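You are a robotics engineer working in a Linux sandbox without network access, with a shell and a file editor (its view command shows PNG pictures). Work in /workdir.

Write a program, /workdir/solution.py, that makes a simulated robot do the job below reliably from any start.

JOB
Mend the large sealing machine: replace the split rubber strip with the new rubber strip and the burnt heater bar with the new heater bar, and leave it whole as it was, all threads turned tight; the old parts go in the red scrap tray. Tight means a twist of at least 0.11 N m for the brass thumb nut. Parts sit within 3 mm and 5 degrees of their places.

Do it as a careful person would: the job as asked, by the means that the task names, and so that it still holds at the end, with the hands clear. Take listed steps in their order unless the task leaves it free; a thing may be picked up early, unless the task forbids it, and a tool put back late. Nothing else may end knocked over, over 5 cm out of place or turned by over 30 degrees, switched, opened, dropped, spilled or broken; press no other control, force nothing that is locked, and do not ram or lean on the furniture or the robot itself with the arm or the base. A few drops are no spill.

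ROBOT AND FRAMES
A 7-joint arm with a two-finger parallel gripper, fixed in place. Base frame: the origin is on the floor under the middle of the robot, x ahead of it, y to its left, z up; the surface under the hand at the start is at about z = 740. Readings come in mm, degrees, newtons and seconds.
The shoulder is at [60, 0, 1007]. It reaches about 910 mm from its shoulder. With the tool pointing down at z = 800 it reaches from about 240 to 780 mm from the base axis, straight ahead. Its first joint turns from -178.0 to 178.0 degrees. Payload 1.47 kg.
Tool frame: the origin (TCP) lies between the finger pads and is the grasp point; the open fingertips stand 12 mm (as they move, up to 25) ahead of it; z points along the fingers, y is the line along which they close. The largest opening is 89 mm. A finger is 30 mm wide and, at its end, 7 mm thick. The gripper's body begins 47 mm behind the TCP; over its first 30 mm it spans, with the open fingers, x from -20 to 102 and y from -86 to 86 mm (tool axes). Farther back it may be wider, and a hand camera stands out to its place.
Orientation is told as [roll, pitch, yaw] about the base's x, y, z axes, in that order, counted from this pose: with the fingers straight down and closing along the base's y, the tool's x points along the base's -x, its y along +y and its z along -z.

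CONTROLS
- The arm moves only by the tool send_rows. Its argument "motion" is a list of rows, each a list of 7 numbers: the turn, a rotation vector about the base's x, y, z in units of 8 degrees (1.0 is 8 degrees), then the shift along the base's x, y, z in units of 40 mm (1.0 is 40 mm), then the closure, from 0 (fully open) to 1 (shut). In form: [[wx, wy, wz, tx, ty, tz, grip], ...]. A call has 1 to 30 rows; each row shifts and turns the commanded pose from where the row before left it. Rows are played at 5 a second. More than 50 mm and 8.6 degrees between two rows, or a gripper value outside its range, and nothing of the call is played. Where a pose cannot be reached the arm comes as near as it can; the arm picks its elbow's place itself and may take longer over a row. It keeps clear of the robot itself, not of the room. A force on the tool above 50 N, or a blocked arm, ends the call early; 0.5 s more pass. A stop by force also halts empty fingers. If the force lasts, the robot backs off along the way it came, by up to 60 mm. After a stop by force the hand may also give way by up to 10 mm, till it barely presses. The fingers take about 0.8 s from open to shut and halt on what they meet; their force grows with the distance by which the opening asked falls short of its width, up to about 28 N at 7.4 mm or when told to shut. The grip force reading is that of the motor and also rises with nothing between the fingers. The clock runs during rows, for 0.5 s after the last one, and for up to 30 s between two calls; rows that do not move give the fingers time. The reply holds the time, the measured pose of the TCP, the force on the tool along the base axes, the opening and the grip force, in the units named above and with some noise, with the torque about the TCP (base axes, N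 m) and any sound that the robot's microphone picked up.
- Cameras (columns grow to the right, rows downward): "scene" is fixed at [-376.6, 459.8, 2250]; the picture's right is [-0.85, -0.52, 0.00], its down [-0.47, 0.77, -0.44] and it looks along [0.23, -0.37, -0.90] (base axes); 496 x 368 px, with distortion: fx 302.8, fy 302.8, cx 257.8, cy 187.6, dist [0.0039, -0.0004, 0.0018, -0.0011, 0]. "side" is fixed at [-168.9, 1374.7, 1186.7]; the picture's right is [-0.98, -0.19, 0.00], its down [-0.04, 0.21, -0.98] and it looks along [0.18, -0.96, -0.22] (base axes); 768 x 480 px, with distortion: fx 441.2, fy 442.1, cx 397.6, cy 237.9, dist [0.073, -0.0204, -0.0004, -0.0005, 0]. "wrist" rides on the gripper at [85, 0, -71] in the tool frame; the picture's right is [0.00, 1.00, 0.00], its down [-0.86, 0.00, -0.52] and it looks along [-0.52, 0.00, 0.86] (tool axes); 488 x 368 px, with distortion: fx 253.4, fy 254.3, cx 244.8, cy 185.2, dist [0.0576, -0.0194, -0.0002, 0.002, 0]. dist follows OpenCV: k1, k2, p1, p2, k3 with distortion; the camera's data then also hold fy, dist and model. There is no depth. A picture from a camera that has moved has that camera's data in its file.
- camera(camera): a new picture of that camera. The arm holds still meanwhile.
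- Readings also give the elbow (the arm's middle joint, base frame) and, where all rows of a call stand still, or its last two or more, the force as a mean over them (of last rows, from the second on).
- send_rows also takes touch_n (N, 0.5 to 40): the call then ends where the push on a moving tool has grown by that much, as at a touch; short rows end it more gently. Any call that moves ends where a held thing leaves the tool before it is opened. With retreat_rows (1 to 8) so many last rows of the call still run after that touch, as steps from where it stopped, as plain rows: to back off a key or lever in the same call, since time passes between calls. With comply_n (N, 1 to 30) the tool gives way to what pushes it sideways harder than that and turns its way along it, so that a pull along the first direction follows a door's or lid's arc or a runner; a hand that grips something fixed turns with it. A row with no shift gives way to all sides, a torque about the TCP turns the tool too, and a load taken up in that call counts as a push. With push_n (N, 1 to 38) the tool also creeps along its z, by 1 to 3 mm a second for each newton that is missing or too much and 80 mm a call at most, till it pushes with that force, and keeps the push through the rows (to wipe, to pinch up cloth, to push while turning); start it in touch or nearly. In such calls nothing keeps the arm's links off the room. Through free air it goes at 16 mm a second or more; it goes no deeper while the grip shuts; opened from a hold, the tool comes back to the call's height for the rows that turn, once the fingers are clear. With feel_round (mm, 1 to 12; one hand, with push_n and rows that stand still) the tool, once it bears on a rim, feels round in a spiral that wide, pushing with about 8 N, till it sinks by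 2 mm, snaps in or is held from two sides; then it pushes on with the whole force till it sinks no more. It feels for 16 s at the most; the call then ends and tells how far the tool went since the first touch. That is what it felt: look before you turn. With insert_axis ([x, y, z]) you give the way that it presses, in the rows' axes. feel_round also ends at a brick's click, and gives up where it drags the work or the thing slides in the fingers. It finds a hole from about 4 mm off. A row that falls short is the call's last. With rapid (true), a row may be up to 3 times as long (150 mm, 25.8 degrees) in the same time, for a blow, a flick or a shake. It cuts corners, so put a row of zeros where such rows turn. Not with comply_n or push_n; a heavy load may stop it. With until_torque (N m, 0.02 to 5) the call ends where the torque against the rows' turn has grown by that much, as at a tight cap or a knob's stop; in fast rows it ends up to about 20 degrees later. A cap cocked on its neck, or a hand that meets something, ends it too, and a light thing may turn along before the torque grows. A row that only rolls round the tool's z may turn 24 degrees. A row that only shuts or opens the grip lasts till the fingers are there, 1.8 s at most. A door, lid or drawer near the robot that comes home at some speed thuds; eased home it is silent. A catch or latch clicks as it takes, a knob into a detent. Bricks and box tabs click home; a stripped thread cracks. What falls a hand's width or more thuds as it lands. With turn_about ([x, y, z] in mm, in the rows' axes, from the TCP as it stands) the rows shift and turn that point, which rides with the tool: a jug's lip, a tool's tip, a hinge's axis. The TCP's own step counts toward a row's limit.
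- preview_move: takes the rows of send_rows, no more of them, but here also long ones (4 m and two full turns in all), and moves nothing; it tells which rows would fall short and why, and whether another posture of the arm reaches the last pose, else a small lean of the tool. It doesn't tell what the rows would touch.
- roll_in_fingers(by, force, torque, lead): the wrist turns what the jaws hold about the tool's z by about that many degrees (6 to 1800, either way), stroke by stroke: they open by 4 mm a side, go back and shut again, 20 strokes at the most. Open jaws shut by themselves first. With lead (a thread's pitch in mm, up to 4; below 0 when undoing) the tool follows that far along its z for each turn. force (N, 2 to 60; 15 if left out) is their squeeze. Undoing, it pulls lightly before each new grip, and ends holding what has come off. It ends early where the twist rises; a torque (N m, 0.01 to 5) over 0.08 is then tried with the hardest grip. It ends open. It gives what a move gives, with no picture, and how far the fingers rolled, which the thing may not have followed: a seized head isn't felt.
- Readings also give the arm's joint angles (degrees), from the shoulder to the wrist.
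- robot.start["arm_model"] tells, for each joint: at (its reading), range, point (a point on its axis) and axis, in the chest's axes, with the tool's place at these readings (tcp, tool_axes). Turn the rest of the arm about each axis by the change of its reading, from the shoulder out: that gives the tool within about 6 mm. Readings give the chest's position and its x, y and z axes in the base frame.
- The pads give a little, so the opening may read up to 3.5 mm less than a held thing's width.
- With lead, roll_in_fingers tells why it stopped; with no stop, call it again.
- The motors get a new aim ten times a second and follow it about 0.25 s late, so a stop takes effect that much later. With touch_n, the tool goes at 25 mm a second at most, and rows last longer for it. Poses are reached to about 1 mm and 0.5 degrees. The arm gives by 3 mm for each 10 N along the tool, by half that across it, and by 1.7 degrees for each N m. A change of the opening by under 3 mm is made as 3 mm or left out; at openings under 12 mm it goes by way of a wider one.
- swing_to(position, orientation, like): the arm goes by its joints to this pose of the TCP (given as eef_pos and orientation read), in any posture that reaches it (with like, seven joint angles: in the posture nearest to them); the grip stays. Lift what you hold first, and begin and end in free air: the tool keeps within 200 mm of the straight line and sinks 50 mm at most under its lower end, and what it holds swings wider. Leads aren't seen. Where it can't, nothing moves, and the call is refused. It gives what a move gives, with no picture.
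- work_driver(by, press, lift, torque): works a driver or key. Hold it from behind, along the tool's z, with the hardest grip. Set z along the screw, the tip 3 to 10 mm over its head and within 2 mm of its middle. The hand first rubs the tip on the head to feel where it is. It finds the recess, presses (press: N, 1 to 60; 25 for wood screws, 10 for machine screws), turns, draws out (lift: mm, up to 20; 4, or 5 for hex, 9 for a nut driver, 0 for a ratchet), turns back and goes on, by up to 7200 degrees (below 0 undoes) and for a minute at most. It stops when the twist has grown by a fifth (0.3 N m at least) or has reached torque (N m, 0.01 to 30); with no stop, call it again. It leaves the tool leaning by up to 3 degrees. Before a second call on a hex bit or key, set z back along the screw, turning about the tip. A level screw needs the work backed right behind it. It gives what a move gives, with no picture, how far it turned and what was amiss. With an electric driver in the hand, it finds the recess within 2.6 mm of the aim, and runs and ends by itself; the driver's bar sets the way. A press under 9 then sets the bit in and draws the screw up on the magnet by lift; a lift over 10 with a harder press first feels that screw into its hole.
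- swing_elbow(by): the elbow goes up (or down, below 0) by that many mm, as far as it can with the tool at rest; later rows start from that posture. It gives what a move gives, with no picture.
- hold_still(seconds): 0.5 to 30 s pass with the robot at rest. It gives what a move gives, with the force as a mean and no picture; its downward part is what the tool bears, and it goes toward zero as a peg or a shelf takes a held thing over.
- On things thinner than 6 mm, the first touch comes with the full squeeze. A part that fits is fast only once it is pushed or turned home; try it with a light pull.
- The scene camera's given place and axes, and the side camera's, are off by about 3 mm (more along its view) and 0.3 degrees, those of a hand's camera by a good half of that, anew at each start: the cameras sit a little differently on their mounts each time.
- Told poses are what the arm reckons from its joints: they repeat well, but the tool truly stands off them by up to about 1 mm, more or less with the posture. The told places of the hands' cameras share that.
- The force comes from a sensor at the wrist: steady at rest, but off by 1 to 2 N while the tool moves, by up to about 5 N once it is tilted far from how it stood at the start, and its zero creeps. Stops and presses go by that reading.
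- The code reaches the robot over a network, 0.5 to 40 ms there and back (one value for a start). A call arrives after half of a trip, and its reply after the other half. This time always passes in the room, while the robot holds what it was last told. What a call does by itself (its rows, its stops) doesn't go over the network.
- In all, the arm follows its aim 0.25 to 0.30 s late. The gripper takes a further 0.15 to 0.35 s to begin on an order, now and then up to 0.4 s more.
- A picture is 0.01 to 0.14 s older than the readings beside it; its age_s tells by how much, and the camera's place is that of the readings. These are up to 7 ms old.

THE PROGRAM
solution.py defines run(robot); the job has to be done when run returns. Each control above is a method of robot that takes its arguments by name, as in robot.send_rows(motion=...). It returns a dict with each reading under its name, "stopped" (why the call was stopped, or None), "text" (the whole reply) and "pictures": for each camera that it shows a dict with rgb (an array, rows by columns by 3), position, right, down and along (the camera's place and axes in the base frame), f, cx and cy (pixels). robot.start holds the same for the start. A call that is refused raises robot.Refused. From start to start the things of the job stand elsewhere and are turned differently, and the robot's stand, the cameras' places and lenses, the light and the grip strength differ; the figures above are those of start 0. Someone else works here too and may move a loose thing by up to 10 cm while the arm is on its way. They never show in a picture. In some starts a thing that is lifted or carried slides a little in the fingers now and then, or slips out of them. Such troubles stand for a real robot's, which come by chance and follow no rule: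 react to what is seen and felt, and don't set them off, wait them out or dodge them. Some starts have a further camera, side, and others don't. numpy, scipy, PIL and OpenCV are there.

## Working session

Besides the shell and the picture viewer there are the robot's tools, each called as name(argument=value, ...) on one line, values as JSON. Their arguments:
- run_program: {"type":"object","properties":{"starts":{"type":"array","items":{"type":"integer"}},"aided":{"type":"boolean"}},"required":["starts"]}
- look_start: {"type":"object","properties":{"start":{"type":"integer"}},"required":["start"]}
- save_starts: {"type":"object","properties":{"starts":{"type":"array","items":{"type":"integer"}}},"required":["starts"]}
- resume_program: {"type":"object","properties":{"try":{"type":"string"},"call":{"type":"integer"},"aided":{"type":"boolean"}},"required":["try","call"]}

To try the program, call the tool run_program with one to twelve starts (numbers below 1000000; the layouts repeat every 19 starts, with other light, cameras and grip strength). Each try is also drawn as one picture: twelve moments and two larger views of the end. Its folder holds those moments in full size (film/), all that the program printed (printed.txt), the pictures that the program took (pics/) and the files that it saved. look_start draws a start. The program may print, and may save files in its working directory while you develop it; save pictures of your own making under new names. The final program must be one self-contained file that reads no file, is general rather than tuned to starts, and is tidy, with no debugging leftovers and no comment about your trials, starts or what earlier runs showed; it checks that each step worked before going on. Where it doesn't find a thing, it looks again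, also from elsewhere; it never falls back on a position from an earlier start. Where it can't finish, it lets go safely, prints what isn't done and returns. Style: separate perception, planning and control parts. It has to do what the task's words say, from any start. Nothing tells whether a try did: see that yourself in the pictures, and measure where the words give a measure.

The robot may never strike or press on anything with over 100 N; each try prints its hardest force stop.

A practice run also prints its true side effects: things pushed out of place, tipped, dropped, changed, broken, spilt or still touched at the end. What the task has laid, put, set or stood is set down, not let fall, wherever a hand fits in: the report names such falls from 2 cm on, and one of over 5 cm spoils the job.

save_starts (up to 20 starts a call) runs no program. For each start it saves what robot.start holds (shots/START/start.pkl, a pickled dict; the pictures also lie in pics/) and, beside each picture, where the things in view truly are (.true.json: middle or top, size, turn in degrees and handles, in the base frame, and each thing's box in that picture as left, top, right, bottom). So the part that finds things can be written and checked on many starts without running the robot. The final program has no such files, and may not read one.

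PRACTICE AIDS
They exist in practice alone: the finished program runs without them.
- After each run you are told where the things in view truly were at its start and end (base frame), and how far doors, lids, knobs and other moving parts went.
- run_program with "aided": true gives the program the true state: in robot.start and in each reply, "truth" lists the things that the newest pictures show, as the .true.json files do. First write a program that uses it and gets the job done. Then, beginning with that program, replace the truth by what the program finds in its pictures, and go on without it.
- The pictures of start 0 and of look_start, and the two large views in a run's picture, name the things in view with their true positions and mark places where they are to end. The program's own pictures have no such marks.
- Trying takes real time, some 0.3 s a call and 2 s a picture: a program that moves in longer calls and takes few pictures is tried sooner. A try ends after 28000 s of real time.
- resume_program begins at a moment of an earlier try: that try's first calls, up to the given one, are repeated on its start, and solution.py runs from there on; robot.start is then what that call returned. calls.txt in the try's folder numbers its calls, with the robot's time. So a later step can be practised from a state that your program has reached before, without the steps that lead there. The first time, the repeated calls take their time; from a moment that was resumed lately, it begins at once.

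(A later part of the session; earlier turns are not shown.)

```bash
cd /workdir && cat > dev/nl.sh <<'E'
#!/bin/bash
r=${1:-$(ls /workdir/runs | tail -1)}; echo $r
grep -n "DROP\|DONE\|PRINT\|< find \|> right_nut\|> pick_toppled\|Error\|Traceback" /workdir/runs/$r/log.txt | sed 's/  */ /g' | cut -c1-170
E
chmod +x dev/nl.sh; dev/nl.sh
```

```text
047_start118
38:DROP 0 1 129 11 pitch 35 yaw -158 TRUE 405 156 774 y115 t55 757 791
60: < find 1.28 3.33 none TRUE 405 156 774 y115 t55 757 791
76: < find 8.13 9.63 none TRUE 405 156 774 y115 t55 757 791
92: < find 9.38 9.98 none TRUE 405 156 774 y115 t55 757 791
113: < find 1.27 3.32 none TRUE 405 156 774 y115 t55 757 791
129: < find 9.35 10.04 none TRUE 405 156 774 y115 t55 757 791
145: < find 8.63 10.46 none TRUE 405 156 774 y115 t55 757 791
165: < find 1.36 3.32 none TRUE 405 156 774 y115 t55 757 791
181: < find 5.19 6.43 none TRUE 452 410 773 y155 t0 764 783
215: < find 1.34 3.29 none TRUE 405 156 774 y115 t55 757 791
231: < find 4.58 5.67 none TRUE 452 410 773 y155 t0 764 783
272: < find 1.36 3.26 none TRUE 405 156 774 y115 t55 757 791
288: < find 4.56 5.92 none TRUE 452 410 773 y155 t0 764 783
307: < find 4.50 3.63 none TRUE 452 410 773 y155 t0 764 783
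308:PRINT Trouble: the thumb nut was not found.
331: < find 1.36 3.36 none TRUE 405 156 774 y115 t55 757 791
347: < find 9.11 10.82 none TRUE 405 156 774 y115 t55 757 791
364: < find 8.52 9.50 none TRUE 405 156 774 y115 t55 757 791
385: < find 1.37 3.39 none TRUE 405 156 774 y115 t55 757 791
401: < find 9.03 10.77 none TRUE 405 156 774 y115 t55 757 791
417: < find 7.90 9.81 none TRUE 405 156 774 y115 t55 757 791
437: < find 1.33 3.34 none TRUE 405 156 774 y115 t55 757 791
453: < find 4.51 5.72 none TRUE 452 410 773 y155 t0 764 783
487: < find 1.39 3.31 none TRUE 405 156 774 y115 t55 757 791
503: < find 4.65 5.98 none TRUE 452 410 773 y155 t0 764 783
544: < find 1.33 3.27 none TRUE 405 156 774 y115 t55 757 791
560: < find 4.65 5.98 none TRUE 452 410 773 y155 t0 764 783
579: < find 4.26 4.22 none TRUE 452 410 773 y155 t0 764 783
580:PRINT Trouble: the thumb nut was not found.
603: < find 1.43 3.34 none TRUE 405 156 774 y115 t55 757 791
619: < find 8.95 9.54 none TRUE 405 156 774 y115 t55 757 791
636: < find 7.96 8.56 none TRUE 405 156 774 y115 t55 757 791
657: < find 1.35 3.38 none TRUE 405 156 774 y115 t55 757 791
673: < find 8.03 9.78 none TRUE 405 156 774 y115 t55 757 791
690: < find 7.64 7.97 none TRUE 405 156 774 y115 t55 757 791
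710: < find 1.34 3.37 none TRUE 405 156 774 y115 t55 757 791
726: < find 5.00 6.30 none TRUE 452 410 773 y155 t0 764 783
760: < find 1.36 3.29 none TRUE 405 156 774 y115 t55 757 791
776: < find 4.67 5.94 none TRUE 452 410 773 y155 t0 764 783
817: < find 1.34 3.26 none TRUE 405 156 774 y115 t55 757 791
833: < find 4.71 6.00 none TRUE 452 410 773 y155 t0 764 783
834:PRINT Trouble: the thumb nut was not found.
856: < find 1.40 3.37 none TRUE 405 156 774 y115 t55 757 791
872: < find 9.53 10.36 none TRUE 405 156 774 y115 t55 757 791
892: < find 1.44 3.36 none TRUE 405 156 774 y115 t55 757 791
908: < find 9.64 10.64 none TRUE 405 156 774 y115 t55 757 791
925: < find 8.83 9.49 none TRUE 405 156 774 y115 t55 757 791
945: < find 1.35 3.33 none TRUE 405 156 774 y115 t55 757 791
961: < find 4.90 5.91 none TRUE 452 410 773 y155 t0 764 783
995: < find 1.34 3.29 none TRUE 405 156 774 y115 t55 757 791
1011: < find 4.67 5.91 none TRUE 452 410 773 y155 t0 764 783
1052: < find 1.37 3.30 none TRUE 405 156 774 y115 t55 757 791
1068: < find 4.63 5.97 none TRUE 452 410 773 y155 t0 764 783
1087: < find 4.57 3.42 none TRUE 452 410 773 y155 t0 764 783
1088:PRINT Trouble: the thumb nut was not found.
1111: < find 1.41 3.36 none TRUE 405 156 774 y115 t55 757 791
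1127: < find 9.36 9.87 none TRUE 405 156 774 y115 t55 757 791
1146: < find 7.61 8.18 none TRUE 405 156 774 y115 t55 757 791
1167: < find 1.36 3.40 none TRUE 405 156 774 y115 t55 757 791
1183: < find 9.55 11.37 none TRUE 405 156 774 y115 t55 757 791
1202: < find 8.75 9.83 none TRUE 405 156 774 y115 t55 757 791
1222: < find 1.32 3.31 none TRUE 405 156 774 y115 t55 757 791
1238: < find 5.06 6.47 none TRUE 452 410 773 y155 t0 764 783
1272: < find 1.37 3.25 none TRUE 405 156 774 y115 t55 757 791
1288: < find 4.67 6.00 none TRUE 452 410 773 y155 t0 764 783
1329: < find 1.37 3.31 none TRUE 405 156 774 y115 t55 757 791
1345: < find 4.69 5.87 none TRUE 452 410 773 y155 t0 764 783
1346:PRINT Trouble: the thumb nut was not found.
1368: < find 1.38 3.33 none TRUE 405 156 774 y115 t55 757 791
1384: < find 9.49 10.32 none TRUE 405 156 774 y115 t55 757 791
1403: < find 8.45 8.86 none TRUE 405 156 774 y115 t55 757 791
1424: < find 1.35 3.34 none TRUE 405 156 774 y115 t55 757 791
1440: < find 8.24 9.88 none TRUE 405 156 774 y115 t55 757 791
1457: < find 7.81 8.47 none TRUE 405 156 774 y115 t55 757 791
1477: < find 1.34 3.33 none TRUE 405 156 774 y115 t55 757 791
1493: < find 4.65 5.92 none TRUE 452 410 773 y155 t0 764 783
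1527: < find 1.38 3.34 none TRUE 405 156 774 y115 t55 757 791
1543: < find 4.65 5.95 none TRUE 452 410 773 y155 t0 764 783
1584: < find 1.34 3.30 none TRUE 405 156 774 y115 t55 757 791
1600: < find 4.69 5.99 none TRUE 452 410 773 y155 t0 764 783
1601:PRINT Trouble: the thumb nut was not found.
1623: < find 1.42 3.38 none TRUE 405 156 774 y115 t55 757 791
1639: < find 9.41 11.11 none TRUE 405 156 774 y115 t55 757 791
1656: < find 9.20 9.94 none TRUE 405 156 774 y115 t55 757 791
1677: < find 1.32 3.39 none TRUE 405 156 774 y115 t55 757 791
1693: < find 9.22 10.80 none TRUE 405 156 774 y115 t55 757 791
1710: < find 8.93 9.40 none TRUE 405 156 774 y115 t55 757 791
1730: < find 1.36 3.38 none TRUE 405 156 774 y115 t55 757 791
1746: < find 4.68 5.88 none TRUE 452 410 773 y155 t0 764 783
1780: < find 1.34 3.33 none TRUE 405 156 774 y115 t55 757 791
1796: < find 4.68 5.88 none TRUE 452 410 773 y155 t0 764 783
1837: < find 1.31 3.23 none TRUE 405 156 774 y115 t55 757 791
1853: < find 4.62 5.92 none TRUE 452 410 773 y155 t0 764 783
1872: < find 5.01 3.93 none TRUE 452 410 773 y155 t0 764 783
1873:PRINT Trouble: the thumb nut was not found.
1896: < find 1.36 3.35 none TRUE 405 156 774 y115 t55 757 791
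1912: < find 9.19 9.75 none TRUE 405 156 774 y115 t55 757 791
1929: < find 8.74 9.72 none TRUE 405 156 774 y115 t55 757 791
1950: < find 1.33 3.35 none TRUE 405 156 774 y115 t55 757 791
1966: < find 9.63 11.32 none TRUE 405 156 774 y115 t55 757 791
1983: < find 9.04 9.95 none TRUE 405 156 774 y115 t55 757 791
2003: < find 1.31 3.37 none TRUE 405 156 774 y115 t55 757 791
2019: < find 4.60 5.64 none TRUE 452 410 773 y155 t0 764 783
2053: < find 1.35 3.32 none TRUE 405 156 774 y115 t55 757 791
2069: < find 4.72 5.91 none TRUE 452 410 773 y155 t0 764 783
2110: < find 1.33 3.26 none TRUE 405 156 774 y115 t55 757 791
2126: < find 4.67 5.93 none TRUE 452 410 773 y155 t0 764 783
2127:PRINT Trouble: the thumb nut was not found.
2128:PRINT Trouble: the thumb nut was not found.
2158: < find 1.40 3.36 none TRUE 405 156 774 y115 t55 757 791
2174: < find 8.40 10.16 none TRUE 405 156 774 y115 t55 757 791
2190: < find 9.20 10.88 none TRUE 405 156 774 y115 t55 757 791
2211: < find 1.43 3.36 none TRUE 405 156 774 y115 t55 757 791
2227: < find 9.12 9.86 none TRUE 405 156 774 y115 t55 757 791
2248: < find 1.36 3.40 none TRUE 405 156 774 y115 t55 757 791
2264: < find 4.69 5.91 none TRUE 452 410 773 y155 t0 764 783
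2298: < find 1.36 3.26 none TRUE 405 156 774 y115 t55 757 791
2314: < find 4.72 6.03 none TRUE 452 410 773 y155 t0 764 783
2355: < find 1.34 3.25 none TRUE 405 156 774 y115 t55 757 791
2371: < find 4.69 5.94 none TRUE 452 410 773 y155 t0 764 783
2390: < find 4.40 3.86 none TRUE 452 410 773 y155 t0 764 783
2391:PRINT Trouble: the thumb nut was not found.
2414: < find 1.40 3.36 none TRUE 405 156 774 y115 t55 757 791
2430: < find 7.65 9.25 none TRUE 405 156 774 y115 t55 757 791
2446: < find 7.99 9.66 none TRUE 405 156 774 y115 t55 757 791
2467: < find 1.40 3.34 none TRUE 405 156 774 y115 t55 757 791
2483: < find 8.74 10.57 none TRUE 405 156 774 y115 t55 757 791
2500: < find 8.65 9.66 none TRUE 405 156 774 y115 t55 757 791
2520: < find 1.34 3.36 none TRUE 405 156 774 y115 t55 757 791
2536: < find 4.53 5.64 none TRUE 452 410 773 y155 t0 764 783
2570: < find 1.37 3.31 none TRUE 405 156 774 y115 t55 757 791
2586: < find 4.66 5.94 none TRUE 452 410 773 y155 t0 764 783
2627: < find 1.36 3.27 none TRUE 405 156 774 y115 t55 757 791
2643: < find 4.70 6.02 none TRUE 452 410 773 y155 t0 764 783
2662: < find 4.48 4.12 none TRUE 452 410 773 y155 t0 764 783
2663:PRINT Trouble: the thumb nut was not found.
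2686: < find 1.41 3.35 none TRUE 405 156 774 y115 t55 757 791
2702: < find 8.60 10.55 none TRUE 405 156 774 y115 t55 757 791
2718: < find 9.49 11.11 none TRUE 405 156 774 y115 t55 757 791
2739: < find 1.40 3.35 none TRUE 405 156 774 y115 t55 757 791
2755: < find 9.16 10.77 none TRUE 405 156 774 y115 t55 757 791
2772: < find 8.30 9.16 none TRUE 405 156 774 y115 t55 757 791
2792: < find 1.34 3.30 none TRUE 405 156 774 y115 t55 757 791
2808: < find 4.56 5.81 none TRUE 452 410 773 y155 t0 764 783
2842: < find 1.39 3.33 none TRUE 405 156 774 y115 t55 757 791
2858: < find 4.67 5.99 none TRUE 452 410 773 y155 t0 764 783
2899: < find 1.45 3.32 none TRUE 405 156 774 y115 t55 757 791
2915: < find 4.64 5.97 none TRUE 452 410 773 y155 t0 764 783
2934: < find 4.05 4.34 none TRUE 405 156 774 y115 t55 757 791
2935:PRINT Trouble: the thumb nut was not found.
2958: < find 1.28 3.32 none TRUE 405 156 774 y115 t55 757 791
2974: < find 1.24 3.35 none TRUE 405 156 774 y115 t55 757 791
2990: < find 8.13 10.09 none TRUE 405 156 774 y115 t55 757 791
3011: < find 1.28 3.31 none TRUE 405 156 774 y115 t55 757 791
3027: < find 9.11 9.50 none TRUE 405 156 774 y115 t55 757 791
3046: < find 9.12 10.07 none TRUE 405 156 774 y115 t55 757 791
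3066: < find 1.28 3.37 none TRUE 405 156 774 y115 t55 757 791
3082: < find 4.71 5.86 none TRUE 452 410 773 y155 t0 764 783
3116: < find 1.24 3.30 none TRUE 405 156 774 y115 t55 757 791
3132: < find 4.55 5.71 none TRUE 452 410 773 y155 t0 764 783
3173: < find 1.28 3.29 none TRUE 405 156 774 y115 t55 757 791
3189: < find 4.42 5.65 none TRUE 452 410 773 y155 t0 764 783
3208: < find 4.64 5.12 none TRUE 405 156 774 y115 t55 757 791
3209:PRINT Trouble: the thumb nut was not found.
3232: < find 1.42 3.37 none TRUE 405 156 774 y115 t55 757 791
3248: < find 6.88 8.43 none TRUE 405 156 774 y115 t55 757 791
3264: < find 8.56 9.97 none TRUE 405 156 774 y115 t55 757 791
3285: < find 1.32 3.32 none TRUE 405 156 774 y115 t55 757 791
3301: < find 9.19 9.86 none TRUE 405 156 774 y115 t55 757 791
3322: < find 1.27 3.32 none TRUE 405 156 774 y115 t55 757 791
3338: < find 4.53 5.58 none TRUE 452 410 773 y155 t0 764 783
3372: < find 1.23 3.30 none TRUE 405 156 774 y115 t55 757 791
3388: < find 4.49 5.91 none TRUE 452 410 773 y155 t0 764 783
3429: < find 1.28 3.28 none TRUE 405 156 774 y115 t55 757 791
3445: < find 4.50 5.69 none TRUE 452 410 773 y155 t0 764 783
3464: < find 4.97 4.65 none TRUE 452 410 773 y155 t0 764 783
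3465:PRINT Trouble: the thumb nut was not found.
3488: < find 1.35 3.37 none TRUE 405 156 774 y115 t55 757 791
3504: < find 7.97 9.78 none TRUE 405 156 774 y115 t55 757 791
3520: < find 8.98 10.80 none TRUE 405 156 774 y115 t55 757 791
3541: < find 1.42 3.36 none TRUE 405 156 774 y115 t55 757 791
3557: < find 8.97 10.70 none TRUE 405 156 774 y115 t55 757 791
3578: < find 1.37 3.40 none TRUE 405 156 774 y115 t55 757 791
3594: < find 4.60 5.68 none TRUE 452 410 773 y155 t0 764 783
3628: < find 1.35 3.28 none TRUE 405 156 774 y115 t55 757 791
3644: < find 4.68 5.89 none TRUE 452 410 773 y155 t0 764 783
3685: < find 1.38 3.28 none TRUE 405 156 774 y115 t55 757 791
3701: < find 4.65 5.98 none TRUE 452 410 773 y155 t0 764 783
3702:PRINT Trouble: the thumb nut was not found.
3724: < find 1.38 3.34 none TRUE 405 156 774 y115 t55 757 791
3740: < find 9.14 10.83 none TRUE 405 156 774 y115 t55 757 791
3756: < find 9.66 10.41 none TRUE 405 156 774 y115 t55 757 791
3777: < find 1.41 3.34 none TRUE 405 156 774 y115 t55 757 791
3793: < find 9.74 10.65 none TRUE 405 156 774 y115 t55 757 791
3812: < find 9.48 10.38 none TRUE 405 156 774 y115 t55 757 791
3832: < find 1.32 3.36 none TRUE 405 156 774 y115 t55 757 791
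3848: < find 4.62 5.92 none TRUE 452 410 773 y155 t0 764 783
3882: < find 1.31 3.33 none TRUE 405 156 774 y115 t55 757 791
3898: < find 4.61 5.75 none TRUE 452 410 773 y155 t0 764 783
3939: < find 1.34 3.22 none TRUE 405 156 774 y115 t55 757 791
3955: < find 4.69 5.92 none TRUE 452 410 773 y155 t0 764 783
3956:PRINT Trouble: the thumb nut was not found.
3978: < find 1.39 3.37 none TRUE 405 156 774 y115 t55 757 791
3994: < find 7.52 9.12 none TRUE 405 156 774 y115 t55 757 791
4010: < find 9.21 10.93 none TRUE 405 156 774 y115 t55 757 791
4031: < find 1.43 3.38 none TRUE 405 156 774 y115 t55 757 791
4047: < find 8.67 10.38 none TRUE 405 156 774 y115 t55 757 791
4066: < find 9.25 9.36 none TRUE 405 156 774 y115 t55 757 791
4086: < find 1.35 3.40 none TRUE 405 156 774 y115 t55 757 791
4102: < find 5.00 5.32 none TRUE 452 410 773 y155 t0 764 783
4136: < find 1.34 3.31 none TRUE 405 156 774 y115 t55 757 791
4152: < find 4.63 5.94 none TRUE 452 410 773 y155 t0 764 783
4193: < find 1.32 3.26 none TRUE 405 156 774 y115 t55 757 791
4209: < find 4.70 5.94 none TRUE 452 410 773 y155 t0 764 783
4210:PRINT Trouble: the thumb nut was not found.
4211:PRINT Trouble: the thumb nut was not found.
4241: < find 1.45 3.37 none TRUE 405 156 774 y115 t55 757 791
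4257: < find 7.88 9.57 none TRUE 405 156 774 y115 t55 757 791
4273: < find 8.96 9.29 none TRUE 405 156 774 y115 t55 757 791
4294: < find 1.41 3.35 none TRUE 405 156 774 y115 t55 757 791
4310: < find 9.00 10.74 none TRUE 405 156 774 y115 t55 757 791
4329: < find 9.12 10.18 none TRUE 405 156 774 y115 t55 757 791
4349: < find 1.34 3.37 none TRUE 405 156 774 y115 t55 757 791
4365: < find 4.73 5.89 none TRUE 452 410 773 y155 t0 764 783
4399: < find 1.35 3.25 none TRUE 405 156 774 y115 t55 757 791
4415: < find 4.68 5.65 none TRUE 452 410 773 y155 t0 764 783
4456: < find 1.40 3.34 none TRUE 405 156 774 y115 t55 757 791
4472: < find 4.57 5.86 none TRUE 452 410 773 y155 t0 764 783
4491: < find 4.47 4.59 none TRUE 452 410 773 y155 t0 764 783
4492:PRINT Trouble: the thumb nut was not found.
4515: < find 1.35 3.34 none TRUE 405 156 774 y115 t55 757 791
4531: < find 7.70 9.43 none TRUE 405 156 774 y115 t55 757 791
4547: < find 9.55 10.59 none TRUE 405 156 774 y115 t55 757 791
4568: < find 1.39 3.39 none TRUE 405 156 774 y115 t55 757 791
4584: < find 8.19 9.93 none TRUE 405 156 774 y115 t55 757 791
4601: < find 8.70 9.26 none TRUE 405 156 774 y115 t55 757 791
4621: < find 1.32 3.36 none TRUE 405 156 774 y115 t55 757 791
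4637: < find 4.73 5.81 none TRUE 452 410 773 y155 t0 764 783
4671: < find 1.31 3.29 none TRUE 405 156 774 y115 t55 757 791
4687: < find 4.60 5.76 none TRUE 452 410 773 y155 t0 764 783
4728: < find 1.35 3.23 none TRUE 405 156 774 y115 t55 757 791
4744: < find 4.71 6.05 none TRUE 452 410 773 y155 t0 764 783
4763: < find 4.42 3.92 none TRUE 452 410 773 y155 t0 764 783
4764:PRINT Trouble: the thumb nut was not found.
4787: < find 1.41 3.37 none TRUE 405 156 774 y115 t55 757 791
4803: < find 7.34 9.06 none TRUE 405 156 774 y115 t55 757 791
4819: < find 9.23 10.04 none TRUE 405 156 774 y115 t55 757 791
4840: < find 1.40 3.32 none TRUE 405 156 774 y115 t55 757 791
< truncated lines 250-635 >
12372: < find 4.73 6.05 none TRUE 452 410 773 y155 t0 764 783
12413: < find 1.33 3.28 none TRUE 405 156 774 y115 t55 757 791
12429: < find 4.58 5.87 none TRUE 452 410 773 y155 t0 764 783
12448: < find 4.50 4.27 none TRUE 452 410 773 y155 t0 764 783
12449:PRINT Trouble: the thumb nut was not found.
12472: < find 1.36 3.36 none TRUE 405 156 774 y115 t55 757 791
12488: < find 7.71 9.37 none TRUE 405 156 774 y115 t55 757 791
12504: < find 8.94 9.35 none TRUE 405 156 774 y115 t55 757 791
12525: < find 1.35 3.36 none TRUE 405 156 774 y115 t55 757 791
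12541: < find 8.21 9.96 none TRUE 405 156 774 y115 t55 757 791
12560: < find 8.29 9.01 none TRUE 405 156 774 y115 t55 757 791
12580: < find 1.35 3.36 none TRUE 405 156 774 y115 t55 757 791
12596: < find 4.63 5.66 none TRUE 452 410 773 y155 t0 764 783
12630: < find 1.39 3.33 none TRUE 405 156 774 y115 t55 757 791
12646: < find 4.66 5.97 none TRUE 452 410 773 y155 t0 764 783
12687: < find 1.35 3.28 none TRUE 405 156 774 y115 t55 757 791
12703: < find 4.61 5.91 none TRUE 452 410 773 y155 t0 764 783
12704:PRINT Trouble: the thumb nut was not found.
12705:PRINT Trouble: the thumb nut was not found.
12735: < find 1.36 3.34 none TRUE 405 156 774 y115 t55 757 791
12751: < find 7.99 9.81 none TRUE 405 156 774 y115 t55 757 791
12767: < find 9.81 10.78 none TRUE 405 156 774 y115 t55 757 791
12788: < find 1.38 3.33 none TRUE 405 156 774 y115 t55 757 791
12804: < find 9.21 10.92 none TRUE 405 156 774 y115 t55 757 791
12823: < find 9.07 9.84 none TRUE 405 156 774 y115 t55 757 791
12843: < find 1.37 3.34 none TRUE 405 156 774 y115 t55 757 791
12859: < find 4.98 6.32 none TRUE 452 410 773 y155 t0 764 783
12893: < find 1.33 3.26 none TRUE 405 156 774 y115 t55 757 791
12909: < find 4.57 5.71 none TRUE 452 410 773 y155 t0 764 783
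12950: < find 1.34 3.28 none TRUE 405 156 774 y115 t55 757 791
12966: < find 4.63 5.96 none TRUE 452 410 773 y155 t0 764 783
12985: < find 4.02 3.92 none TRUE 452 410 773 y155 t0 764 783
12986:PRINT Trouble: the thumb nut was not found.
13009: < find 1.36 3.28 none TRUE 405 156 774 y115 t55 757 791
13026: < find 9.33 10.20 none TRUE 405 156 774 y115 t55 757 791
13042: < find 7.79 9.57 none TRUE 405 156 774 y115 t55 757 791
13063: < find 1.40 3.34 none TRUE 405 156 774 y115 t55 757 791
13079: < find 9.41 10.19 none TRUE 405 156 774 y115 t55 757 791
13096: < find 9.06 9.70 none TRUE 405 156 774 y115 t55 757 791
13116: < find 1.33 3.39 none TRUE 405 156 774 y115 t55 757 791
13132: < find 4.83 5.92 none TRUE 452 410 773 y155 t0 764 783
13166: < find 1.34 3.32 none TRUE 405 156 774 y115 t55 757 791
13182: < find 4.66 5.93 none TRUE 452 410 773 y155 t0 764 783
13223: < find 1.34 3.29 none TRUE 405 156 774 y115 t55 757 791
13239: < find 4.65 5.89 none TRUE 452 410 773 y155 t0 764 783
13258: < find 3.98 3.90 none TRUE 452 410 773 y155 t0 764 783
13259:PRINT Trouble: the thumb nut was not found.
13282: < find 1.38 3.32 none TRUE 405 156 774 y115 t55 757 791
13298: < find 7.46 9.12 none TRUE 405 156 774 y115 t55 757 791
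13314: < find 7.97 9.84 none TRUE 405 156 774 y115 t55 757 791
13335: < find 1.38 3.33 none TRUE 405 156 774 y115 t55 757 791
13351: < find 8.32 10.16 none TRUE 405 156 774 y115 t55 757 791
13372: < find 1.38 3.37 none TRUE 405 156 774 y115 t55 757 791
13388: < find 4.76 6.05 none TRUE 452 410 773 y155 t0 764 783
13422: < find 1.38 3.29 none TRUE 405 156 774 y115 t55 757 791
13438: < find 4.62 5.90 none TRUE 452 410 773 y155 t0 764 783
13479: < find 1.34 3.26 none TRUE 405 156 774 y115 t55 757 791
13495: < find 4.72 5.98 none TRUE 452 410 773 y155 t0 764 783
13514: < find 4.17 3.71 none TRUE 452 410 773 y155 t0 764 783
13515:PRINT Trouble: the thumb nut was not found.
13538: < find 1.38 3.33 none TRUE 405 156 774 y115 t55 757 791
13554: < find 8.12 9.78 none TRUE 405 156 774 y115 t55 757 791
13570: < find 9.06 10.85 none TRUE 405 156 774 y115 t55 757 791
13591: < find 1.39 3.33 none TRUE 405 156 774 y115 t55 757 791
13607: < find 8.96 9.49 none TRUE 405 156 774 y115 t55 757 791
13628: < find 1.38 3.37 none TRUE 405 156 774 y115 t55 757 791
13644: < find 4.95 6.24 none TRUE 452 410 773 y155 t0 764 783
13678: < find 1.36 3.29 none TRUE 405 156 774 y115 t55 757 791
13694: < find 4.62 5.89 none TRUE 452 410 773 y155 t0 764 783
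13735: < find 1.33 3.27 none TRUE 405 156 774 y115 t55 757 791
13751: < find 4.73 5.96 none TRUE 452 410 773 y155 t0 764 783
13752:PRINT Trouble: the thumb nut was not found.
13774: < find 1.37 3.32 none TRUE 405 156 774 y115 t55 757 791
13790: < find 6.89 8.28 none TRUE 405 156 774 y115 t55 757 791
13806: < find 9.74 11.30 none TRUE 405 156 774 y115 t55 757 791
13827: < find 1.39 3.34 none TRUE 405 156 774 y115 t55 757 791
13843: < find 8.76 10.56 none TRUE 405 156 774 y115 t55 757 791
13861: < find 9.15 9.94 none TRUE 405 156 774 y115 t55 757 791
13881: < find 1.34 3.36 none TRUE 405 156 774 y115 t55 757 791
13897: < find 4.79 5.97 none TRUE 452 410 773 y155 t0 764 783
13931: < find 1.34 3.29 none TRUE 405 156 774 y115 t55 757 791
13947: < find 4.66 5.64 none TRUE 452 410 773 y155 t0 764 783
13988: < find 1.33 3.25 none TRUE 405 156 774 y115 t55 757 791
14004: < find 4.64 5.99 none TRUE 452 410 773 y155 t0 764 783
14023: < find 4.63 4.69 none TRUE 452 410 773 y155 t0 764 783
14024:PRINT Trouble: the thumb nut was not found.
14047: < find 1.39 3.33 none TRUE 405 156 774 y115 t55 757 791
14063: < find 8.00 9.65 none TRUE 405 156 774 y115 t55 757 791
14079: < find 8.30 9.92 none TRUE 405 156 774 y115 t55 757 791
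14100: < find 1.40 3.37 none TRUE 405 156 774 y115 t55 757 791
14116: < find 9.18 9.92 none TRUE 405 156 774 y115 t55 757 791
14133: < find 9.51 10.24 none TRUE 405 156 774 y115 t55 757 791
14153: < find 1.34 3.34 none TRUE 405 156 774 y115 t55 757 791
14169: < find 4.87 6.09 none TRUE 452 410 773 y155 t0 764 783
14203: < find 1.37 3.31 none TRUE 405 156 774 y115 t55 757 791
14219: < find 4.68 5.61 none TRUE 452 410 773 y155 t0 764 783
14260: < find 1.36 3.27 none TRUE 405 156 774 y115 t55 757 791
14276: < find 4.66 5.97 none TRUE 452 410 773 y155 t0 764 783
14295: < find 4.56 3.88 none TRUE 452 410 773 y155 t0 764 783
14296:PRINT Trouble: the thumb nut was not found.
14319: < find 1.42 3.36 none TRUE 405 156 774 y115 t55 757 791
14335: < find 7.51 9.24 none TRUE 405 156 774 y115 t55 757 791
14351: < find 9.19 9.67 none TRUE 405 156 774 y115 t55 757 791
14372: < find 1.41 3.33 none TRUE 405 156 774 y115 t55 757 791
14388: < find 8.16 9.92 none TRUE 405 156 774 y115 t55 757 791
14405: < find 8.18 8.88 none TRUE 405 156 774 y115 t55 757 791
14425: < find 1.35 3.34 none TRUE 405 156 774 y115 t55 757 791
14441: < find 4.57 5.62 none TRUE 452 410 773 y155 t0 764 783
14475: < find 1.39 3.32 none TRUE 405 156 774 y115 t55 757 791
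14491: < find 4.66 5.92 none TRUE 452 410 773 y155 t0 764 783
14532: < find 1.31 3.27 none TRUE 405 156 774 y115 t55 757 791
14548: < find 4.71 6.00 none TRUE 452 410 773 y155 t0 764 783
14567: < find 4.64 4.40 none TRUE 452 410 773 y155 t0 764 783
14568:PRINT Trouble: the thumb nut was not found.
14591: < find 1.41 3.35 none TRUE 405 156 774 y115 t55 757 791
14607: < find 7.22 9.04 none TRUE 405 156 774 y115 t55 757 791
14623: < find 7.67 9.01 none TRUE 405 156 774 y115 t55 757 791
14644: < find 1.39 3.31 none TRUE 405 156 774 y115 t55 757 791
14660: < find 8.81 9.37 none TRUE 405 156 774 y115 t55 757 791
14677: < find 8.06 8.87 none TRUE 405 156 774 y115 t55 757 791
14697: < find 1.31 3.35 none TRUE 405 156 774 y115 t55 757 791
14713: < find 4.66 5.40 none TRUE 452 410 773 y155 t0 764 783
14747: < find 1.31 3.29 none TRUE 405 156 774 y115 t55 757 791
14763: < find 4.65 5.63 none TRUE 452 410 773 y155 t0 764 783
14804: < find 1.34 3.28 none TRUE 405 156 774 y115 t55 757 791
14820: < find 4.62 5.92 none TRUE 452 410 773 y155 t0 764 783
14839: < find 3.96 3.99 none TRUE 405 156 774 y115 t55 757 791
14840:PRINT Trouble: the thumb nut was not found.
14841:PRINT Trouble: the thumb nut was not found.
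14870: < find 1.40 3.37 none TRUE 405 156 774 y115 t55 757 791
14886: < find 8.29 10.10 none TRUE 405 156 774 y115 t55 757 791
14902: < find 9.36 10.62 none TRUE 405 156 774 y115 t55 757 791
14923: < find 1.35 3.38 none TRUE 405 156 774 y115 t55 757 791
14939: < find 8.88 9.45 none TRUE 405 156 774 y115 t55 757 791
14958: < find 9.12 9.66 none TRUE 405 156 774 y115 t55 757 791
14978: < find 1.32 3.34 none TRUE 405 156 774 y115 t55 757 791
14994: < find 4.73 5.95 none TRUE 452 410 773 y155 t0 764 783
15028: < find 1.33 3.30 none TRUE 405 156 774 y115 t55 757 791
15044: < find 4.67 5.97 none TRUE 452 410 773 y155 t0 764 783
15085: < find 1.37 3.26 none TRUE 405 156 774 y115 t55 757 791
15101: < find 4.63 5.94 none TRUE 452 410 773 y155 t0 764 783
15120: < find 4.19 4.00 none TRUE 452 410 773 y155 t0 764 783
15121:PRINT Trouble: the thumb nut was not found.
15144: < find 1.42 3.31 none TRUE 405 156 774 y115 t55 757 791
15160: < find 8.46 10.13 none TRUE 405 156 774 y115 t55 757 791
15176: < find 9.16 10.84 none TRUE 405 156 774 y115 t55 757 791
15197: < find 1.42 3.33 none TRUE 405 156 774 y115 t55 757 791
15216: < find 9.27 10.35 none TRUE 405 156 774 y115 t55 757 791
15232: < find 8.98 10.69 none TRUE 405 156 774 y115 t55 757 791
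15252: < find 1.37 3.37 none TRUE 405 156 774 y115 t55 757 791
15268: < find 4.75 5.89 none TRUE 452 410 773 y155 t0 764 783
15302: < find 1.36 3.29 none TRUE 405 156 774 y115 t55 757 791
15318: < find 4.65 5.61 none TRUE 452 410 773 y155 t0 764 783
15359: < find 1.31 3.28 none TRUE 405 156 774 y115 t55 757 791
15375: < find 4.59 5.90 none TRUE 452 410 773 y155 t0 764 783
15376:PRINT Trouble: the thumb nut was not found.
15398: < find 1.37 3.36 none TRUE 405 156 774 y115 t55 757 791
15414: < find 7.38 9.00 none TRUE 405 156 774 y115 t55 757 791
15430: < find 8.31 10.12 none TRUE 405 156 774 y115 t55 757 791
15451: < find 1.39 3.30 none TRUE 405 156 774 y115 t55 757 791
15470: < find 9.49 10.23 none TRUE 405 156 774 y115 t55 757 791
15486: < find 8.74 10.48 none TRUE 405 156 774 y115 t55 757 791
15506: < find 1.37 3.39 none TRUE 405 156 774 y115 t55 757 791
15522: < find 4.81 5.72 none TRUE 452 410 773 y155 t0 764 783
15556: < find 1.34 3.27 none TRUE 405 156 774 y115 t55 757 791
15572: < find 4.67 5.97 none TRUE 452 410 773 y155 t0 764 783
15613: < find 1.35 3.27 none TRUE 405 156 774 y115 t55 757 791
15629: < find 4.66 5.98 none TRUE 452 410 773 y155 t0 764 783
15648: < find 4.00 3.58 none TRUE 452 410 773 y155 t0 764 783
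15649:PRINT Trouble: the thumb nut was not found.
15672: < find 1.39 3.30 none TRUE 405 156 774 y115 t55 757 791
15688: < find 7.91 9.61 none TRUE 405 156 774 y115 t55 757 791
15704: < find 9.13 9.85 none TRUE 405 156 774 y115 t55 757 791
15725: < find 1.41 3.32 none TRUE 405 156 774 y115 t55 757 791
15743: < find 9.11 9.88 none TRUE 405 156 774 y115 t55 757 791
15759: < find 8.75 9.00 none TRUE 405 156 774 y115 t55 757 791
15779: < find 1.34 3.36 none TRUE 405 156 774 y115 t55 757 791
15795: < find 5.02 6.30 none TRUE 452 410 773 y155 t0 764 783
15829: < find 1.35 3.25 none TRUE 405 156 774 y115 t55 757 791
15845: < find 4.71 6.02 none TRUE 452 410 773 y155 t0 764 783
15886: < find 1.34 3.29 none TRUE 405 156 774 y115 t55 757 791
15902: < find 4.64 5.82 none TRUE 452 410 773 y155 t0 764 783
15921: < find 4.85 3.76 none TRUE 452 410 773 y155 t0 764 783
15922:PRINT Trouble: the thumb nut was not found.
15945: < find 1.43 3.37 none TRUE 405 156 774 y115 t55 757 791
15961: < find 7.84 9.34 none TRUE 405 156 774 y115 t55 757 791
15977: < find 9.14 9.87 none TRUE 405 156 774 y115 t55 757 791
15998: < find 1.40 3.36 none TRUE 405 156 774 y115 t55 757 791
16014: < find 9.60 10.23 none TRUE 405 156 774 y115 t55 757 791
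16033: < find 8.19 8.86 none TRUE 405 156 774 y115 t55 757 791
16053: < find 1.34 3.37 none TRUE 405 156 774 y115 t55 757 791
16069: < find 4.55 5.19 none TRUE 452 410 773 y155 t0 764 783
16103: < find 1.38 3.26 none TRUE 405 156 774 y115 t55 757 791
16119: < find 4.63 5.92 none TRUE 452 410 773 y155 t0 764 783
16160: < find 1.37 3.29 none TRUE 405 156 774 y115 t55 757 791
16176: < find 4.68 5.98 none TRUE 452 410 773 y155 t0 764 783
16195: < find 3.71 3.72 none TRUE 405 156 774 y115 t55 757 791
16196:PRINT Trouble: the thumb nut was not found.
16219: < find 1.34 3.32 none TRUE 405 156 774 y115 t55 757 791
16235: < find 8.05 9.85 none TRUE 405 156 774 y115 t55 757 791
16251: < find 9.22 10.88 none TRUE 405 156 774 y115 t55 757 791
16272: < find 1.39 3.33 none TRUE 405 156 774 y115 t55 757 791
16288: < find 8.51 10.07 none TRUE 405 156 774 y115 t55 757 791
16305: < find 9.04 10.02 none TRUE 405 156 774 y115 t55 757 791
16325: < find 1.34 3.35 none TRUE 405 156 774 y115 t55 757 791
16341: < find 4.84 6.17 none TRUE 452 410 773 y155 t0 764 783
16375: < find 1.38 3.31 none TRUE 405 156 774 y115 t55 757 791
16391: < find 4.65 5.95 none TRUE 452 410 773 y155 t0 764 783
16432: < find 1.37 3.28 none TRUE 405 156 774 y115 t55 757 791
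16448: < find 4.66 5.95 none TRUE 452 410 773 y155 t0 764 783
16467: < find 4.59 4.46 none TRUE 452 410 773 y155 t0 764 783
16468:PRINT Trouble: the thumb nut was not found.
16491: < find 1.41 3.32 none TRUE 405 156 774 y115 t55 757 791
16507: < find 8.57 10.31 none TRUE 405 156 774 y115 t55 757 791
16523: < find 9.22 10.93 none TRUE 405 156 774 y115 t55 757 791
16544: < find 1.39 3.35 none TRUE 405 156 774 y115 t55 757 791
16560: < find 9.55 10.27 none TRUE 405 156 774 y115 t55 757 791
16576: < find 8.07 9.89 none TRUE 405 156 774 y115 t55 757 791
16596: < find 1.37 3.37 none TRUE 405 156 774 y115 t55 757 791
16612: < find 5.04 6.30 none TRUE 452 410 773 y155 t0 764 783
16646: < find 1.38 3.32 none TRUE 405 156 774 y115 t55 757 791
16662: < find 4.67 5.97 none TRUE 452 410 773 y155 t0 764 783
16703: < find 1.33 3.28 none TRUE 405 156 774 y115 t55 757 791
16719: < find 4.63 5.83 none TRUE 452 410 773 y155 t0 764 783
16738: < find 4.45 3.84 none TRUE 452 410 773 y155 t0 764 783
16739:PRINT Trouble: the thumb nut was not found.
16762: < find 1.38 3.35 none TRUE 405 156 774 y115 t55 757 791
16778: < find 8.00 9.71 none TRUE 405 156 774 y115 t55 757 791
16794: < find 8.67 10.35 none TRUE 405 156 774 y115 t55 757 791
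16815: < find 1.38 3.34 none TRUE 405 156 774 y115 t55 757 791
16834: < find 8.08 8.61 none TRUE 405 156 774 y115 t55 757 791
16850: < find 9.05 10.78 none TRUE 405 156 774 y115 t55 757 791
16870: < find 1.33 2.82 none TRUE 405 156 774 y115 t55 757 791
16886: < find 4.66 5.76 none TRUE 452 410 773 y155 t0 764 783
16920: < find 1.31 3.28 none TRUE 405 156 774 y115 t55 757 791
16936: < find 4.62 5.84 none TRUE 452 410 773 y155 t0 764 783
16977: < find 1.38 3.28 none TRUE 405 156 774 y115 t55 757 791
16993: < find 4.70 5.99 none TRUE 452 410 773 y155 t0 764 783
17012: < find 4.64 4.53 none TRUE 452 410 773 y155 t0 764 783
17013:PRINT Trouble: the thumb nut was not found.
17014:PRINT Trouble: the thumb nut was not found.
17015:PRINT Gave up, as the thumb nut was not found. Not done: experiment.
```

```bash
cd /workdir; ls; md5sum solution.py dev/solution_046.py; wc -l src/* dev/solution_046.py; ls dev; ls runs | tail -30
```

```text
__pycache__
build.sh
dev
pics
runs
shots
solution.py
src
start0
4e5b9a28441c0c13cc1d633949421f3d  solution.py
8e7b922fb6a692725a7f1a3a4a6f0c50  dev/solution_046.py
      0 src/__pycache__
    111 src/a_head.py
    166 src/b_things.py
    491 src/c_perception.py
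    313 src/d_planning.py
    146 src/e_control.py
    764 src/f_job.py
   1807 dev/solution_046.py
   3798 total
P.py
__pycache__
a.png
auto.py
b.png
cal.pkl
cases.py
col.py
collect.py
crop.py
drop.py
ds.py
e1.py
ed.py
exp.py
exp_h.py
exp_t.py
hook.py
lib0.py
loc.py
loc2.py
m_scene.png
m_side.png
m_wrist.png
mont.py
nl.sh
nutexp.py
old
showloc.py
solution_046.py
src_021
src_031
src_034
src_044
st.py
t1.py
t2.py
t3.py
t4.py
t5.py
t6.py
t7.py
t8.py
tile.py
tr.py
tw.py
038_start115
039_start129
040_start115
041_start130
042_start118
043_start140
043_start141
043_start143
043_start147
044_start143
045_start152
045_start153
045_start154
045_start155
045_start156
045_start157
045_start158
046_start159
046_start160
046_start161
046_start162
046_start163
046_start164
046_start165
046_start166
046_start167
046_start168
046_start169
046_start170
047_start118wc: src/__pycache__: Is a directory
```

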